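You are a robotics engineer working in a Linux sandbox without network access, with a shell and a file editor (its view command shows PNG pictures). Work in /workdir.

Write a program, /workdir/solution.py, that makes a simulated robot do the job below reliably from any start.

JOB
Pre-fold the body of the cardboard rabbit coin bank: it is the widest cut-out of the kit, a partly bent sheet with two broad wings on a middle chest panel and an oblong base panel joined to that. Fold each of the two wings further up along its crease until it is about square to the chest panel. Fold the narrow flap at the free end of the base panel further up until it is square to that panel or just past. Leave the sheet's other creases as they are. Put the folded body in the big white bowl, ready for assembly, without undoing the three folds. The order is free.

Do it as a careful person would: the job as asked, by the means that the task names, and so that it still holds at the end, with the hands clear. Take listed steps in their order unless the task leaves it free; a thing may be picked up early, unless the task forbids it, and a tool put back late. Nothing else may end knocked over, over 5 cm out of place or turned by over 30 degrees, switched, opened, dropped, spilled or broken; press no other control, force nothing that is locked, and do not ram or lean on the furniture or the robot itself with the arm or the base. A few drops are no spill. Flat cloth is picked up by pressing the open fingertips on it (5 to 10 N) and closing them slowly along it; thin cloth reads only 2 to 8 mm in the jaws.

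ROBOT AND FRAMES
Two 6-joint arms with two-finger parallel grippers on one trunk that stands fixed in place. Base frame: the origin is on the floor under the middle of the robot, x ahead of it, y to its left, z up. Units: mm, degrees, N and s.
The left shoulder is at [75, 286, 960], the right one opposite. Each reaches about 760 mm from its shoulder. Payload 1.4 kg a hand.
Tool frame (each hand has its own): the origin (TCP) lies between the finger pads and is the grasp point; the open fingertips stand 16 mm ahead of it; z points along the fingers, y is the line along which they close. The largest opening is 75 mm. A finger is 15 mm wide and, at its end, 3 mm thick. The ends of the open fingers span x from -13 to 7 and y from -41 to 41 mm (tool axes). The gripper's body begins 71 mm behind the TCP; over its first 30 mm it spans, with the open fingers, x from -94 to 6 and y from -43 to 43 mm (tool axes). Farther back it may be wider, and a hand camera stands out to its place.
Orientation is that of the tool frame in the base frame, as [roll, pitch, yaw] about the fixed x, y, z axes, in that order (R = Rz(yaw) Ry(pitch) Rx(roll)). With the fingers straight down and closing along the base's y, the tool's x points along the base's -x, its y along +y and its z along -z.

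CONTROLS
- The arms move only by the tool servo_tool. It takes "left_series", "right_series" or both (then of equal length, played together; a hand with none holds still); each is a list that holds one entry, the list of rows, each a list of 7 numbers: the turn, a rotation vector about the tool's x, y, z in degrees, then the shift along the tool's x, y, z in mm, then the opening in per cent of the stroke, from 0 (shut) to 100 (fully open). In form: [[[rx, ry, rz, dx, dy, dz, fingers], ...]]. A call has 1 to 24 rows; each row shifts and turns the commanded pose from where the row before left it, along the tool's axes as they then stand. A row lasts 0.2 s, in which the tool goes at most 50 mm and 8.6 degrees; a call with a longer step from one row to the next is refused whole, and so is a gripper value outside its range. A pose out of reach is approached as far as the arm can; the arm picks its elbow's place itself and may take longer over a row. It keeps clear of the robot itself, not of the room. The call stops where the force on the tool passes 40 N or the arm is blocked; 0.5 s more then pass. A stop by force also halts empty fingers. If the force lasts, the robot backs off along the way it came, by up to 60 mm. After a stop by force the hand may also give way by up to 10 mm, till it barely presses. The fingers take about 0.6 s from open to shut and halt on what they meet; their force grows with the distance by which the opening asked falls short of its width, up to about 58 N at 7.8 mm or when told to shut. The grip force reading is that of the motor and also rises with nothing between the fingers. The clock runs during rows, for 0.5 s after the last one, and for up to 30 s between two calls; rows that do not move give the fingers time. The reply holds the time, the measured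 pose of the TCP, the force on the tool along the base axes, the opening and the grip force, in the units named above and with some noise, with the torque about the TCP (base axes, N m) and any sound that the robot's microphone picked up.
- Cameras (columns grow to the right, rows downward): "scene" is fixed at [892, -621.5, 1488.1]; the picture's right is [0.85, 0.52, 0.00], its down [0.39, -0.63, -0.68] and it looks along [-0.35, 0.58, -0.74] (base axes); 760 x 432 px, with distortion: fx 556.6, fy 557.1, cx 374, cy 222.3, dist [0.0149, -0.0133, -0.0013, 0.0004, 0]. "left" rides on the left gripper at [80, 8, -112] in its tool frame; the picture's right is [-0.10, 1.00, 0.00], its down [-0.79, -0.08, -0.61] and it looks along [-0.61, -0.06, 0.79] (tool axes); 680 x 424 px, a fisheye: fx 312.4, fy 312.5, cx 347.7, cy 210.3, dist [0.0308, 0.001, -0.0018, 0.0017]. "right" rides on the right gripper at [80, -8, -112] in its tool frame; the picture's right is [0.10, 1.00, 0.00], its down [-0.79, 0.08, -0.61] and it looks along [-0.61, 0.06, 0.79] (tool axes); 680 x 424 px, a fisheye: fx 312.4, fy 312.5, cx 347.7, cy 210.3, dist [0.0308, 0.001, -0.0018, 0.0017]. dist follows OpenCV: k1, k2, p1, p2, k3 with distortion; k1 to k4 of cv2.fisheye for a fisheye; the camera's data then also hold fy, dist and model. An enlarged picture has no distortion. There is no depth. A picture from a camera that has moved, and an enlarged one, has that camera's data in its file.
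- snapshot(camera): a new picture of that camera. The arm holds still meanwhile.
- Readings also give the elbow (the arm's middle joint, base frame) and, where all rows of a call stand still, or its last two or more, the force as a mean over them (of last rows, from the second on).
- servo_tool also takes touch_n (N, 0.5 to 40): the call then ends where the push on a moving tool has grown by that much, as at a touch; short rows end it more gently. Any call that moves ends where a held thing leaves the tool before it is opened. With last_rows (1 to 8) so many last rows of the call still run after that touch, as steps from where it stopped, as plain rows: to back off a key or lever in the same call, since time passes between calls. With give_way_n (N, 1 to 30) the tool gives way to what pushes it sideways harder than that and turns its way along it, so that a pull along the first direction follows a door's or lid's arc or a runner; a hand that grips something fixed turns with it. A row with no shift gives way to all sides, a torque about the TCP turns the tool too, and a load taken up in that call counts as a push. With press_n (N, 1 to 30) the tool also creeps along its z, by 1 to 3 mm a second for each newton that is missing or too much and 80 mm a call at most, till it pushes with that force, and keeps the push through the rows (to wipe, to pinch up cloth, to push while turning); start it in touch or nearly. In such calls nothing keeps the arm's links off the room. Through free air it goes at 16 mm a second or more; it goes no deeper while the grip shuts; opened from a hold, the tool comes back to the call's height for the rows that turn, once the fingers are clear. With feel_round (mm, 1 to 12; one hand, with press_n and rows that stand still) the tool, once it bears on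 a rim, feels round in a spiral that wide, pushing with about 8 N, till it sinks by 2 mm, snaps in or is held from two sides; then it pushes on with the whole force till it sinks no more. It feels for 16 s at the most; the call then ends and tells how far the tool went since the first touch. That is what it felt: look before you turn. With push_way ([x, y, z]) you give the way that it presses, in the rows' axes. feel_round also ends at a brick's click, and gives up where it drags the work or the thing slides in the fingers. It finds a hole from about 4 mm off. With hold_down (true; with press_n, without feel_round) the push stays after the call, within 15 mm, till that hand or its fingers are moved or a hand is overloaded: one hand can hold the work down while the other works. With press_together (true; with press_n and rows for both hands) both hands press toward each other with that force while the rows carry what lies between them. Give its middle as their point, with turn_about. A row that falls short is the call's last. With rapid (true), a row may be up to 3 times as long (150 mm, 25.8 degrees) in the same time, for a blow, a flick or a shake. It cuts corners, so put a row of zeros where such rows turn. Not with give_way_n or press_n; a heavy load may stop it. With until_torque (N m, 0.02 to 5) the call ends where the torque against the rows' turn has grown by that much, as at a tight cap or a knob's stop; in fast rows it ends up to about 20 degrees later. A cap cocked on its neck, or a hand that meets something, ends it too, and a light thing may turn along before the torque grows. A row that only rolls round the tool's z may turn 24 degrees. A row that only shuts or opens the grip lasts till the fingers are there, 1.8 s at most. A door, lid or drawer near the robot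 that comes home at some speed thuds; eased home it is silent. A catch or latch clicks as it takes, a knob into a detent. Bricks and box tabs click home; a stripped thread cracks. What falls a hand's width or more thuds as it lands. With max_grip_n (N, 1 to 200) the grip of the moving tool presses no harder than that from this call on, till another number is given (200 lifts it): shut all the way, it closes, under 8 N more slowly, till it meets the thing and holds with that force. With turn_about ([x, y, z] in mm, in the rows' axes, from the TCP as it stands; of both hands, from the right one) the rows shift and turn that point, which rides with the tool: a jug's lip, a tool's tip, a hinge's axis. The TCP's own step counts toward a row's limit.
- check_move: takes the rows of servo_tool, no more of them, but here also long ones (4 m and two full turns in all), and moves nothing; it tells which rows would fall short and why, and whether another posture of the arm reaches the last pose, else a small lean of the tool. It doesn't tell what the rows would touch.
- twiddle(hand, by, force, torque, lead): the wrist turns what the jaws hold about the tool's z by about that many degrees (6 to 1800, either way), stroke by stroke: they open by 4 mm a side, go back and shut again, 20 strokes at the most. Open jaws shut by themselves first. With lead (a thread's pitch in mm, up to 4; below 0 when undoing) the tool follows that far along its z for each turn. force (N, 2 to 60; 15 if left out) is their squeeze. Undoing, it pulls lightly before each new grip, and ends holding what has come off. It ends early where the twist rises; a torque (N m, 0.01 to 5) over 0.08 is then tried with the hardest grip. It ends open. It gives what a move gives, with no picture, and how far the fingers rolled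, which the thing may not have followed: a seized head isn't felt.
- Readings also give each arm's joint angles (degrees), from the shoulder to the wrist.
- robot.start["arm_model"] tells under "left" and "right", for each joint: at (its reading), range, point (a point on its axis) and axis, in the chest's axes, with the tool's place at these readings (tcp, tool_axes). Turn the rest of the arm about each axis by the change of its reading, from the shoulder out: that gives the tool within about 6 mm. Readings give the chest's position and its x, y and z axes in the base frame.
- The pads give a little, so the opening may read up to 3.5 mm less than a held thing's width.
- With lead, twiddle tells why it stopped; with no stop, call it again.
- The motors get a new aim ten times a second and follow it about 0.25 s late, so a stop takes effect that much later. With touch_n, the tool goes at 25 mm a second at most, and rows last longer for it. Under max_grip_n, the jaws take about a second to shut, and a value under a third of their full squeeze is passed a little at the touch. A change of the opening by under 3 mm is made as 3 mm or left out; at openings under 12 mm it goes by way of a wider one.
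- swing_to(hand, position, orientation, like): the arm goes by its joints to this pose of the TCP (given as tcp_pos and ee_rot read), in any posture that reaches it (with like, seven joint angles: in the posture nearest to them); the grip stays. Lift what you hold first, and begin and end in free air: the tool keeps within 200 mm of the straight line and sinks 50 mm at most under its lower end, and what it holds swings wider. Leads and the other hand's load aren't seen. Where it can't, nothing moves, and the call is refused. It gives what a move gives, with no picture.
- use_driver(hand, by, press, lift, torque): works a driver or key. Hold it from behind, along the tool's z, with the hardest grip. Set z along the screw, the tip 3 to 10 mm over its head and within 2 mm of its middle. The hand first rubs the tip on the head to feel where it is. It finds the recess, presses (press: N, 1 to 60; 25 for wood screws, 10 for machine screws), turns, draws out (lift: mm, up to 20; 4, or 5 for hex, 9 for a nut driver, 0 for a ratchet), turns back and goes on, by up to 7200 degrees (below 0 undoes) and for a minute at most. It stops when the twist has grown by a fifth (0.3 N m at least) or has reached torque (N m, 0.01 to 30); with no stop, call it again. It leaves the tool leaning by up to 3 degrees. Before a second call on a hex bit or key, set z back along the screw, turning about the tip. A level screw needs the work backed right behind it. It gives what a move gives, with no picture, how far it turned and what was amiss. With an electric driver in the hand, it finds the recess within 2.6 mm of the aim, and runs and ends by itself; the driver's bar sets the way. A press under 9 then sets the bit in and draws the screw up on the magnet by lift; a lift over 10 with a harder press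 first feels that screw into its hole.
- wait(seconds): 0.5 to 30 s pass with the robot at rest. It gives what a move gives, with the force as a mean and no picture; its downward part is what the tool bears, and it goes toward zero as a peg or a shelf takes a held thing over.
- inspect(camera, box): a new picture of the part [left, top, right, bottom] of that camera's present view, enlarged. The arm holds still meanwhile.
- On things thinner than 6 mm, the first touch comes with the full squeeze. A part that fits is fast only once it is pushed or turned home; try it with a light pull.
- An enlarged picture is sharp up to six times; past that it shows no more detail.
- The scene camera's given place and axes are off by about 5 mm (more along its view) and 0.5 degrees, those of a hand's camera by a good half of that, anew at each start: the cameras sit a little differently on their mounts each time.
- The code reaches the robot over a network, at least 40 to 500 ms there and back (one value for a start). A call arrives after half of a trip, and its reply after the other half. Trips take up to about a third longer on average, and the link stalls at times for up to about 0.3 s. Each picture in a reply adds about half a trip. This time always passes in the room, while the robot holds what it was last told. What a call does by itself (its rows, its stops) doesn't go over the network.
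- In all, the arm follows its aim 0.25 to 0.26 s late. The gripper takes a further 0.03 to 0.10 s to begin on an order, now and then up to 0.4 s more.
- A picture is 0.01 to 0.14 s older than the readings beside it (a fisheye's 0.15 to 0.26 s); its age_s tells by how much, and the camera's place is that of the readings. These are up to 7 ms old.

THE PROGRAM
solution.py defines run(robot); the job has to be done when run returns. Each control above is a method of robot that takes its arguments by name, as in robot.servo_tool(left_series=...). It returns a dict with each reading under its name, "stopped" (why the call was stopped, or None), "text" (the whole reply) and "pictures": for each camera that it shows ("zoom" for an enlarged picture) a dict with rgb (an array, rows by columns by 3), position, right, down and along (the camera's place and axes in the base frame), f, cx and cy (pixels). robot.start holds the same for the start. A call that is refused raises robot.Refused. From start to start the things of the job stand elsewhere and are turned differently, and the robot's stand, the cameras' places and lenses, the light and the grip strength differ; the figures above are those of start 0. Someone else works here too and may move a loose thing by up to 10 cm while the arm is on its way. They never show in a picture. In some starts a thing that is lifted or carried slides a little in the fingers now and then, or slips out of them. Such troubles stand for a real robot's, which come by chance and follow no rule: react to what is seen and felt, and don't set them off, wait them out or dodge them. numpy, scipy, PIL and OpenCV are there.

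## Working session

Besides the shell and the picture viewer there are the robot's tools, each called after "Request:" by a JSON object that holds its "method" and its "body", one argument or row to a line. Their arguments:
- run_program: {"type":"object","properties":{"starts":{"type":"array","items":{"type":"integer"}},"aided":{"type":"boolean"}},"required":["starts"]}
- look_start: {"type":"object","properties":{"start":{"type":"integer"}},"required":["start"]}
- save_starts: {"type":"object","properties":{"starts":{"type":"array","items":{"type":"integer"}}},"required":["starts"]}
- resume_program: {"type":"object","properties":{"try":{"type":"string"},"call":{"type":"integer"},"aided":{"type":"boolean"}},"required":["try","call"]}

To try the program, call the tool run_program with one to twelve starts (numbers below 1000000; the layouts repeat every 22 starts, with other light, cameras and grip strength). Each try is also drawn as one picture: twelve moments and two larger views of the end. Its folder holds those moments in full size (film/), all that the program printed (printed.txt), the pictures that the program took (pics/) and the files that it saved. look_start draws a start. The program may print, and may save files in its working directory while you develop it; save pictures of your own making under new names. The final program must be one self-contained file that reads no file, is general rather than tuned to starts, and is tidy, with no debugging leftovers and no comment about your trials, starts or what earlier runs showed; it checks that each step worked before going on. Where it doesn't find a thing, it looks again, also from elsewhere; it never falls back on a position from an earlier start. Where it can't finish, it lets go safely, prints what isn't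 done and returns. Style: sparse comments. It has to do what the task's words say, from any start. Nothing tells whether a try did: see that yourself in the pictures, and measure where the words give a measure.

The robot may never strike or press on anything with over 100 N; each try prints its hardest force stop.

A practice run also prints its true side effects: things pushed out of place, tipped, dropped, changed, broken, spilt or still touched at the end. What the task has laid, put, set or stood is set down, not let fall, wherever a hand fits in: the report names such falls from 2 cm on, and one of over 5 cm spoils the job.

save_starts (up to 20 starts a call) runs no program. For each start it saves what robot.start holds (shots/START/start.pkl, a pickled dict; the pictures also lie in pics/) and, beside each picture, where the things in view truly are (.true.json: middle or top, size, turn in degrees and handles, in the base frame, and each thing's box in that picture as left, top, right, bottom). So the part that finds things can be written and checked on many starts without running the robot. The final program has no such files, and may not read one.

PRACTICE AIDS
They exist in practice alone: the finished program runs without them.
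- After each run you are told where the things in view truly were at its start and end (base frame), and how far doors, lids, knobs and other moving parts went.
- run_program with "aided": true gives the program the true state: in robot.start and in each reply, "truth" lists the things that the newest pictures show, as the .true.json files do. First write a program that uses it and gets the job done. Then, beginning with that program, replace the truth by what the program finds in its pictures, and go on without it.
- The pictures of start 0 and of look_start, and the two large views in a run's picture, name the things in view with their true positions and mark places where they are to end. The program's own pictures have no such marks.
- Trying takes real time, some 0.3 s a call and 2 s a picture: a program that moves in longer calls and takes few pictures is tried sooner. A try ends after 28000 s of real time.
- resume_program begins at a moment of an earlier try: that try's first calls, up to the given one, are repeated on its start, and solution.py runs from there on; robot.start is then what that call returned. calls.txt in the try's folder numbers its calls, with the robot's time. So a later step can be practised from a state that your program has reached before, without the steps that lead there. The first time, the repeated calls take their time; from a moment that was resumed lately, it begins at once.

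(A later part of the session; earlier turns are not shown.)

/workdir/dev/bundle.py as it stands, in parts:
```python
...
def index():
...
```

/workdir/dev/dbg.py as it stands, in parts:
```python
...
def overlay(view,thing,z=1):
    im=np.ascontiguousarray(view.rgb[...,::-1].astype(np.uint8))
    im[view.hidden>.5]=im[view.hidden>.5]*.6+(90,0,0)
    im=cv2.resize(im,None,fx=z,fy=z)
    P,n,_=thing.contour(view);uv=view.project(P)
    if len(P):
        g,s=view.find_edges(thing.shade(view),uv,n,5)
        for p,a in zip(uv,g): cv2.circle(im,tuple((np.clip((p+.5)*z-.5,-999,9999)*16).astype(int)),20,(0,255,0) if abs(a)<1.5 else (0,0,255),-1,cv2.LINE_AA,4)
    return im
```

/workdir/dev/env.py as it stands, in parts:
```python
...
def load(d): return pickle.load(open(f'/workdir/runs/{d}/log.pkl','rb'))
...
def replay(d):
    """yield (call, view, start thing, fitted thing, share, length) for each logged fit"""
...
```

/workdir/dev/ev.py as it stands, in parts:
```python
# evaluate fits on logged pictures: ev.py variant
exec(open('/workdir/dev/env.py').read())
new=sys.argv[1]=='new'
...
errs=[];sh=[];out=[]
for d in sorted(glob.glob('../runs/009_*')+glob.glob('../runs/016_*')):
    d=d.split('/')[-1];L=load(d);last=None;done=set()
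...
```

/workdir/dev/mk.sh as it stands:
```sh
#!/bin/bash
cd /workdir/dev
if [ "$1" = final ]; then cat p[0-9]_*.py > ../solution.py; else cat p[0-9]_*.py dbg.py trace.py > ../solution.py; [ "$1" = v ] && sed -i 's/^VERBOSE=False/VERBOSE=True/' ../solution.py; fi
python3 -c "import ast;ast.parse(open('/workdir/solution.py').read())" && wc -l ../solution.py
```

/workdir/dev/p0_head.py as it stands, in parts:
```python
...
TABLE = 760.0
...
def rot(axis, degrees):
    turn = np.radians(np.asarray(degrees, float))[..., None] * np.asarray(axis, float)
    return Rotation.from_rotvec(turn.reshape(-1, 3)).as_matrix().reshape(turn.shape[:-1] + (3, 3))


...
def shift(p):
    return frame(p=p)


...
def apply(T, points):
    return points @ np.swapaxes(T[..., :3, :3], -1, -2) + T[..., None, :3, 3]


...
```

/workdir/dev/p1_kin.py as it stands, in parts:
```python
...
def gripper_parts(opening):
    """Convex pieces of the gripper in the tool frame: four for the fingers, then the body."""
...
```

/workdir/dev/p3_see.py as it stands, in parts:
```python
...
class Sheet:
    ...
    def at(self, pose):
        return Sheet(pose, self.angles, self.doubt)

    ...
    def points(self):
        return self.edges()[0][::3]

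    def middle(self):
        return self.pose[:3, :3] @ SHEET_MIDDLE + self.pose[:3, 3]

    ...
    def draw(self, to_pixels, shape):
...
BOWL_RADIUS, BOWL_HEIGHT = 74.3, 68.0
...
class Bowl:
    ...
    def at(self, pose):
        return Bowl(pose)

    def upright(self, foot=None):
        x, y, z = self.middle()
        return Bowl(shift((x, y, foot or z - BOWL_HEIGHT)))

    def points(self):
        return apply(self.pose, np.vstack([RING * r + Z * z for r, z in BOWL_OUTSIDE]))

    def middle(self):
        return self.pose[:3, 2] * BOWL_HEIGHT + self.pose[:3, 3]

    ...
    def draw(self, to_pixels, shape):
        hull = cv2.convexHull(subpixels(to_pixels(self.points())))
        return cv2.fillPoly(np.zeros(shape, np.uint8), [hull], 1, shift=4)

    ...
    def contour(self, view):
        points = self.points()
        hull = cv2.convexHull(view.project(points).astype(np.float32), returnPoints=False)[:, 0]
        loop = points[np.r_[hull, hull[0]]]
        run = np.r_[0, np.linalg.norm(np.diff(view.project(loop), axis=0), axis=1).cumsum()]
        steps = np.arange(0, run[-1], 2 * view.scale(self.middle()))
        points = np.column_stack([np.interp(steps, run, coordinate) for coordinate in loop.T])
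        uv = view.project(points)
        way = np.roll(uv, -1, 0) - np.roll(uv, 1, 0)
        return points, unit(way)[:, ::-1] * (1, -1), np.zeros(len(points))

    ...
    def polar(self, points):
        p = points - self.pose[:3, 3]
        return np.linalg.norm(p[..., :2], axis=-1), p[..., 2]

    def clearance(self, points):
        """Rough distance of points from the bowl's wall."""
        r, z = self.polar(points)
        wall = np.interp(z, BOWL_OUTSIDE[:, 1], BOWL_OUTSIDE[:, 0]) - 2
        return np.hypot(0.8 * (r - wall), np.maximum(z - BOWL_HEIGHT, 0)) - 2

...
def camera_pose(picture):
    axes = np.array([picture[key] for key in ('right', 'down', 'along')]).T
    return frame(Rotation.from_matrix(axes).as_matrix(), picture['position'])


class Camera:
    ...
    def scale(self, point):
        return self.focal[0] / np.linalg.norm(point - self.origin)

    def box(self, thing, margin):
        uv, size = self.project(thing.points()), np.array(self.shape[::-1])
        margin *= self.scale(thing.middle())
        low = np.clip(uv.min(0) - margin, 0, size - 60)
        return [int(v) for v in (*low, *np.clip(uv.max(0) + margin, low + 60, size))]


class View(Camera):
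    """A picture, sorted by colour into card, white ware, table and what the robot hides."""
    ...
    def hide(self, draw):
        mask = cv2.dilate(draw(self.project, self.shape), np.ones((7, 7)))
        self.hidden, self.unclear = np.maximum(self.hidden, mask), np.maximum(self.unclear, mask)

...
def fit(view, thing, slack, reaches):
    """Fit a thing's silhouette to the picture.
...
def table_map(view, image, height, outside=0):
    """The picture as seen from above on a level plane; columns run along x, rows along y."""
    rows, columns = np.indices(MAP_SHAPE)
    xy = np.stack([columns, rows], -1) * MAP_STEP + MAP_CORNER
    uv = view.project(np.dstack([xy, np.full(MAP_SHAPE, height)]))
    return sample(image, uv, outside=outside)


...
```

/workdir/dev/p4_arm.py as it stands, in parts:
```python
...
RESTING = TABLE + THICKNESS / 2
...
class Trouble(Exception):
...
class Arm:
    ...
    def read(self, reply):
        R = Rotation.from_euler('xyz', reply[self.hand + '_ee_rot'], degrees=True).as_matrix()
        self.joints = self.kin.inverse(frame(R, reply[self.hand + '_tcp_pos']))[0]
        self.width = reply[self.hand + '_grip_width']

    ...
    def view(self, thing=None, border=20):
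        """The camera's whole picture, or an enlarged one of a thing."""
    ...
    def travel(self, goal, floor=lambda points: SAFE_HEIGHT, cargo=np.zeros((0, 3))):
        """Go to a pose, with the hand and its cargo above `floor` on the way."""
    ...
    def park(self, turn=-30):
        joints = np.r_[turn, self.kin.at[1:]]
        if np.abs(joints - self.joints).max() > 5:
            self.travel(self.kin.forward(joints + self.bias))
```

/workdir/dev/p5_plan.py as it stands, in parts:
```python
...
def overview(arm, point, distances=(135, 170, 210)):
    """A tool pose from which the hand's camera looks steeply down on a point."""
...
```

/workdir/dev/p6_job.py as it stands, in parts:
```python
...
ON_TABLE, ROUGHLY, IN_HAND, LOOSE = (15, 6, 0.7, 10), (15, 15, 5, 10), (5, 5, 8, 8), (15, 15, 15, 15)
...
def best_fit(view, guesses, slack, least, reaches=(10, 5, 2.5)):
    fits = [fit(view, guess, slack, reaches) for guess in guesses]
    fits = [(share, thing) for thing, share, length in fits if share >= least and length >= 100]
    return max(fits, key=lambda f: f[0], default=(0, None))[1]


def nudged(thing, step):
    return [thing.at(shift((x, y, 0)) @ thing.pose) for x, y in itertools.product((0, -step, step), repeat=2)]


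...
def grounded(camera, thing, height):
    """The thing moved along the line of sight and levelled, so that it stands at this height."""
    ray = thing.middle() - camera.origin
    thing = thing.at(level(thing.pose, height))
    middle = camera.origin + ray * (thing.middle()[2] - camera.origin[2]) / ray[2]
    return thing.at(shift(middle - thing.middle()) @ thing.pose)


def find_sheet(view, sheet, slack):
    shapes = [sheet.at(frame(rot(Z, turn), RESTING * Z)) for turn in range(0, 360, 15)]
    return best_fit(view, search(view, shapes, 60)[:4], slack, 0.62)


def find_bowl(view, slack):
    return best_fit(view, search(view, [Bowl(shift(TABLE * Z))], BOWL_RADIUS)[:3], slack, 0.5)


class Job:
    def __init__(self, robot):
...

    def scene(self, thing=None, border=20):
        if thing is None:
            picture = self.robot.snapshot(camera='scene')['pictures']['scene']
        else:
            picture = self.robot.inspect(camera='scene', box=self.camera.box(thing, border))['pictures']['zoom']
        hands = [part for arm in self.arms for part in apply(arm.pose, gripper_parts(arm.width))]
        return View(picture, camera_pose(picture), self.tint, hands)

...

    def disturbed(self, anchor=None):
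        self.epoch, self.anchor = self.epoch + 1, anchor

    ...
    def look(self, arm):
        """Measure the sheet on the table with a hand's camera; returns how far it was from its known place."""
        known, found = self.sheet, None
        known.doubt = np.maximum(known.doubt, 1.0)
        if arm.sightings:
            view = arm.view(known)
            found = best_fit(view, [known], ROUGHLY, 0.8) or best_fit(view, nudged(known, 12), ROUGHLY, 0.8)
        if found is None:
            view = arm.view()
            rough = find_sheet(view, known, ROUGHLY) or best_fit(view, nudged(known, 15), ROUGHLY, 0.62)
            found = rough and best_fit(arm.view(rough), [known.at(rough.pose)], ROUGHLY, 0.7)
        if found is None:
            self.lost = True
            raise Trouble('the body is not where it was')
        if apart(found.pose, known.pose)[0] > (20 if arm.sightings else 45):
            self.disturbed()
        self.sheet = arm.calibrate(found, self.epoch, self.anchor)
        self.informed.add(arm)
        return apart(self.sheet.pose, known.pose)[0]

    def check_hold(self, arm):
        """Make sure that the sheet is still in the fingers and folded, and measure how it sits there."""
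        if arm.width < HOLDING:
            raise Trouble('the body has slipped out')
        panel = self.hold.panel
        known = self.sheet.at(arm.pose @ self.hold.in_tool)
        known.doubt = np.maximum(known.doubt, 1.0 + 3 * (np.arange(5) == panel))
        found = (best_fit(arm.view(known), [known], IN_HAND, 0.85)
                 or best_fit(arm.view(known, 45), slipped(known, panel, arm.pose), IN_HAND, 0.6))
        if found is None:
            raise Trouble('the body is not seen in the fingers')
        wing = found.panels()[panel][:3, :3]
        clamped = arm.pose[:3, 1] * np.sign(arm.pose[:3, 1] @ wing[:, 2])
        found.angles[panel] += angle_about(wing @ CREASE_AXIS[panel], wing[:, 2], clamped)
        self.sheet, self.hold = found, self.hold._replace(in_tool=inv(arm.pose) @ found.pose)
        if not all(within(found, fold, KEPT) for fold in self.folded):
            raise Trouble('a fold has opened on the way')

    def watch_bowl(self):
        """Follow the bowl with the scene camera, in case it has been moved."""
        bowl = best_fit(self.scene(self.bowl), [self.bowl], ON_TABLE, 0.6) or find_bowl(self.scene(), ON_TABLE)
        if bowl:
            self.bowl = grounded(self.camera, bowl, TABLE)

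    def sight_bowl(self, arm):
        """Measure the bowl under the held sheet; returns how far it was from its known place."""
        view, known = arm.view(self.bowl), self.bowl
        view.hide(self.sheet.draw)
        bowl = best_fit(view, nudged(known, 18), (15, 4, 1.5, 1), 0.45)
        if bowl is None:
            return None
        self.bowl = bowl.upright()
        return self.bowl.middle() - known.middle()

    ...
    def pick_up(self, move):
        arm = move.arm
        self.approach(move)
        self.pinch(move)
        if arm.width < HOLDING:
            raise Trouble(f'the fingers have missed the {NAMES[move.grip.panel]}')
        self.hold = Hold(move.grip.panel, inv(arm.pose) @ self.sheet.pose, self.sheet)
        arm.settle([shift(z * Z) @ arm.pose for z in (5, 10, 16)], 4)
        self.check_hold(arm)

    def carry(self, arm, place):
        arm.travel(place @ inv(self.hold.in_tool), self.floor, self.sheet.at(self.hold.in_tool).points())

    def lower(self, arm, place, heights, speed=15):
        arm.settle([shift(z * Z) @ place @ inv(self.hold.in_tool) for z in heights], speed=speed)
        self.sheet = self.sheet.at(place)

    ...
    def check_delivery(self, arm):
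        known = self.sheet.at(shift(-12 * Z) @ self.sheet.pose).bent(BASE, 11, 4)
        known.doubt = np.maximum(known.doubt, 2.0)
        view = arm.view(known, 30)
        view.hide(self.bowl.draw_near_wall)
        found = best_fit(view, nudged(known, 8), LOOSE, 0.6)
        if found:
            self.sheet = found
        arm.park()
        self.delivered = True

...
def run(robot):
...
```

```bash
cd /workdir/dev; sed -e 's/ \/ LS$/ \/ 0.3/' -e 's/np.minimum(drop, CL)/np.minimum(drop, 1.5)/' -e '/^LS, CL = /d' p3_new.txt > p3_see.py; rm p3_new.txt; sed -i 's/view.find_edges(thing.shade(view),uv,n,5)/view.find_edges(*thing.contrast(view),uv,n,5)/' dbg.py
cat > ev2.py <<'E'
# false positives of the bowl fit
exec(open('/workdir/dev/env.py').read())
rng=np.random.default_rng(0);res={'scene':[],'hand':[]};good={'scene':[],'hand':[]}
for d in sorted(glob.glob('../runs/016_*')+glob.glob('../runs/009_start[1367]')):
    d=d.split('/')[-1];L=load(d);last=None;done=set()
    for j,v,a,b,s,l in replay(d):
        if L[j][0]!='inspect' or j in done: continue
        done.add(j);cam='scene' if L[j][1]['camera']=='scene' else 'hand'
        if isinstance(a,Sheet):
            if s>0.8: last=b
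            continue
        if cam=='hand': v.hide(last.draw(v.project,v.shape))
        sl=ON_TABLE if cam=='scene' else (15,4,1.5,1)
        f,s,l=max([fit(v,g,sl,(10,5,2.5)) for g in (nudged(a,18) if cam=='hand' else [a])],key=lambda f:f[1]);good[cam].append(s)
        for _ in range(6):
            g=f.upright();g=g.at(shift(rot(Z,rng.uniform(0,360))@X*rng.uniform(25,90))@g.pose);f2,s2,l2=fit(v,g,sl,(10,5,2.5))
            if np.linalg.norm(f2.middle()-f.middle())>6 and l2>=100: res[cam].append((round(s2,2),l2))
for c in res: print(c,'good',np.sort(good[c]).round(2)[:8].tolist(),'wrong',len(res[c]),sorted(res[c])[-8:])
E
python3 ev2.py | sed 's/np.float64//g'; cat t3.py
```

```text
exec(open('env.py').read())
for s in range(22):
    st=pickle.load(open(f'../shots/{s}/start.pkl','rb'));p=st['pictures']['scene']
    tr={t['name']:t for t in (lambda j:j if isinstance(j,list) else j.get('things',j))(json.load(open(glob.glob(f'../shots/{s}/pics/*scene.true.json')[0])))}
    v=View(p,camera_pose(p),table_tint(p))
    bs=[fit(v,g,ON_TABLE,(10,5,2.5)) for g in search(v,[Bowl(shift(TABLE*Z))],BOWL_RADIUS)[:3]]
    b=max(bs,key=lambda f:f[1]);S=find_sheet(v,Sheet(np.eye(4)),ON_TABLE)
    print(s,['%.2f/%d'%f[1:] for f in bs],b[0].middle()[2].round(),grounded(v,b[0],TABLE).middle()[:2]-tr['sponge bowl']['centre'][:2],S and grounded(v,S,RESTING).pose[:2,3]-tr['chest panel']['pivot'][:2])Traceback (most recent call last):
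  File "/workdir/dev/ev2.py", line 16, in <module>
    g=f.upright();g=g.at(shift(rot(Z,rng.uniform(0,360))@X*rng.uniform(25,90))@g.pose);f2,s2,l2=fit(v,g,sl,(10,5,2.5))
                                                                                                ~~~^^^^^^^^^^^^^^^^^^^
  File "/workdir/dev/p3_see.py", line 316, in fit
    gaps, seen = view.find_edges(*thing.contrast(view), uv, normals, max(3, reach * scale))
                 ~~~~~~~~~~~~~~~^^^^^^^^^^^^^^^^^^^^^^^^^^^^^^^^^^^^^^^^^^^^^^^^^^^^^^^^^^^
  File "/workdir/dev/p3_see.py", line 288, in find_edges
    lines = uv[:, None] + normals[:, None] * offsets[:, None]
                          ~~~~~~~~~~~~~~~~~^~~~~~~~~~~~~~~~~~
numpy._core._exceptions._ArrayMemoryError: Unable to allocate 12.5 GiB for an array with shape (11839356, 71, 2) and data type float64
```

```bash
cd /workdir/dev; python3 - <<'E'
s=open('p3_see.py').read()
s=s.replace("steps = np.arange(0, run[-1], 2 * view.scale(self.middle()))","steps = np.arange(0, run[-1], max(2 * view.scale(self.middle()), run[-1] / 500))")
open('p3_see.py','w').write(s)
E
python3 ev2.py | sed 's/np.float64//g'; python3 t3.py | cut -c1-100 | head -22
```

```text
scene good [0.84, 0.85, 0.85, 0.86, 0.94, 0.94, 0.95, 0.95] wrong 21 [((0.27), (124.0)), ((0.28), (128.0)), ((0.28), (128.0)), ((0.29), (130.0)), ((0.3), (134.0)), ((0.32), (136.0)), ((0.32), (138.0)), ((0.38), (134.0))]
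hand good [0.41, 0.57, 0.6, 0.6, 0.62, 0.62, 0.63, 0.65] wrong 20 [((0.25), (116.0)), ((0.25), (126.0)), ((0.26), (106.0)), ((0.26), (120.0)), ((0.26), (174.0)), ((0.27), (154.0)), ((0.36), (160.0)), ((0.47), (110.0))]
0 ['1.00/462', '1.00/462', '1.00/462'] 848.0 [7.5 4.4] [4.7 4.4]
1 ['1.00/466', '1.00/466', '1.00/466'] 840.0 [-3.3 -4.5] [-2.7 -1.5]
2 ['1.00/464', '1.00/464', '1.00/464'] 841.0 [-7.1  4.2] [-9.2  4.2]
3 ['1.00/472', '1.00/472', '1.00/472'] 840.0 [4.9 3. ] [2.7 2.7]
4 ['1.00/466', '1.00/466', '1.00/466'] 841.0 [ 8.9 -4.9] [10.  -5.4]
5 ['1.00/478', '1.00/478', '1.00/478'] 841.0 [-9.7 -2.5] [-10.3  -1.1]
6 ['1.00/468', '1.00/468', '1.00/468'] 851.0 [-6.1 13.8] [-9.2 17. ]
7 ['1.00/472', '1.00/472', '1.00/472'] 839.0 [-10.3  10.8] [-11.1  13.7]
8 ['0.96/416', '0.05/18', '0.05/16'] 844.0 [ 14.3 -11.1] [ 9.1 -8.2]
9 ['0.98/442', '0.98/440', '0.98/442'] 836.0 [-6.5  3.1] [-6.6  2.2]
10 ['1.00/476', '1.00/476', '0.06/30'] 844.0 [-8.5 -0.1] [-10.   -0.7]
11 ['1.00/456', '1.00/456', '1.00/456'] 832.0 [-3.3 -5.6] [-2.5 -8.3]
12 ['1.00/474', '1.00/474', '1.00/474'] 839.0 [-16.8  -3.2] [-17.8  -4.9]
13 ['1.00/478', '1.00/478', '1.00/478'] 838.0 [-3.1 -4.2] [-2.8 -4. ]
14 ['0.96/428', '0.96/428', '0.96/428'] 834.0 [-0.6 -8.5] [-0.8 -9.8]
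15 ['1.00/438', '1.00/438', '0.96/424'] 844.0 [ 3.2 -3.3] [-0.2 -1.8]
16 ['0.98/424', '0.98/424', '0.14/66'] 843.0 [ 10.3 -13.8] [ 6.8 -8.4]
17 ['1.00/468', '1.00/468', '1.00/468'] 841.0 [-2.7  4.4] [-2.4  5.1]
18 ['1.00/468', '1.00/468', '1.00/468'] 840.0 [ 4.  -2.5] [3.8 0.4]
19 ['1.00/466', '1.00/466', '1.00/466'] 832.0 [-7.4  2. ] [-6.5  2.2]
20 ['0.97/412', '0.07/34', '0.12/58'] 841.0 [-4.8  5.4] [-5.3  7.7]
21 ['1.00/476', '1.00/474', '1.00/474'] 837.0 [3.1 4. ] [2.4 4.4]
```

```bash
cd /workdir/dev; python3 - <<'E'
s=open('p6_job.py').read()
def rep(a,b,cnt=1):
    global s
    assert s.count(a)>=1,a
    s=s.replace(a,b)
def between_(a,b,new):
    global s
    i=s.index(a);j=s.index(b,i);s=s[:i]+new+s[j:]
rep("length >= 100]","length >= 130]")
rep("slack, 0.5)\n\n\nclass Job","slack, 0.6)\n\n\nclass Job")
between_("    def scene(self","    def disturbed",'''    def view(self, arm, thing=None, border=20):
        """A view from an arm's camera, or with no arm from the scene camera; enlarged on a thing."""
        if arm:
            view = arm.view(thing, border)
        else:
            if thing is None:
                picture = self.robot.snapshot(camera='scene')['pictures']['scene']
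            else:
                picture = self.robot.inspect(camera='scene', box=self.camera.box(thing, border))['pictures']['zoom']
            hands = [part for other in self.arms for part in apply(other.pose, gripper_parts(other.width))]
            view = View(picture, camera_pose(picture), self.tint, hands)
        if isinstance(thing, Sheet) and self.bowl and self.bowl.surrounds(thing):
            view.hide(self.bowl.near_wall(view))
        return view

    def vantages(self):
        """Cameras to search with: the scene's, again with the arms aside, then each hand's from high up."""
        yield None
        for arm in self.arms:
            arm.park()
        yield None
        for arm in self.arms:
            for x in (400, 580):
                arm.travel(overview(arm, np.array([x, 0.4 * arm.kin.points[0, 1] - 50, TABLE]), (240,)))
                yield arm
            arm.park()

    def survey(self):
        sheet = bowl = None
        for arm in self.vantages():
            view, slack = self.view(arm), ROUGHLY if arm else ON_TABLE
            bare = view.table
            if bowl is None and (bowl := find_bowl(view, slack)):
                self.bowl = grounded(view, best_fit(self.view(arm, bowl), [bowl], slack, 0.6) or bowl, TABLE)
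            if sheet is None and (sheet := find_sheet(view, self.sheet, slack)):
                bare = np.maximum(bare, cv2.dilate(sheet.draw(view.project, view.shape), np.ones((9, 9))))
                sheet = best_fit(self.view(arm, sheet), [self.sheet.at(sheet.pose)], slack, 0.7) or sheet
                self.sheet = grounded(view, sheet, RESTING)
                self.disturbed(None if arm else self.sheet.pose)
            self.bare = np.maximum(self.bare, table_map(view, bare, TABLE))
            if sheet and bowl:
                self.lost, self.informed = False, set()
                return
        raise Trouble('the bowl is not in sight' if sheet else 'the body is not in sight')

''')
rep("view = arm.view(known)\n","view = self.view(arm, known)\n")
rep("best_fit(arm.view(rough), ","best_fit(self.view(arm, rough), ")
rep("(best_fit(arm.view(known), [known]","(best_fit(self.view(arm, known), [known]")
rep("best_fit(arm.view(known, 45), ","best_fit(self.view(arm, known, 45), ")
between_("        bowl = best_fit(self.scene(self.bowl)","        if bowl:",'''        bowl = (best_fit(self.view(None, self.bowl), [self.bowl], ON_TABLE, 0.6)
                or find_bowl(self.view(None), ON_TABLE))
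''')
rep("view.hide(self.sheet.draw)","view.hide(self.sheet.draw(view.project, view.shape))")
rep('''        self.check_hold(arm)
        offset = self.sight_bowl(arm)
        if offset is not None:
            place = shift(offset) @ place
        self.lower(arm, place, (25''','''        self.check_hold(arm)
        self.lower(arm, place, (25''')
between_("        view = arm.view(known, 30)","        arm.park()",'''        found = best_fit(self.view(arm, known, 30), nudged(known, 8), LOOSE, 0.6)
        if found:
            self.sheet = found
''')
open('p6_job.py','w').write(s)
s=open('p3_see.py').read()
rep('''    def clearance(self, points):''','''    def surrounds(self, thing):
        return self.polar(thing.middle())[0] < BOWL_RADIUS

    def clearance(self, points):''')
open('p3_see.py','w').write(s)
E
./mk.sh; python3 --version
```

```text
1372 ../solution.py
Python 3.13.15
```

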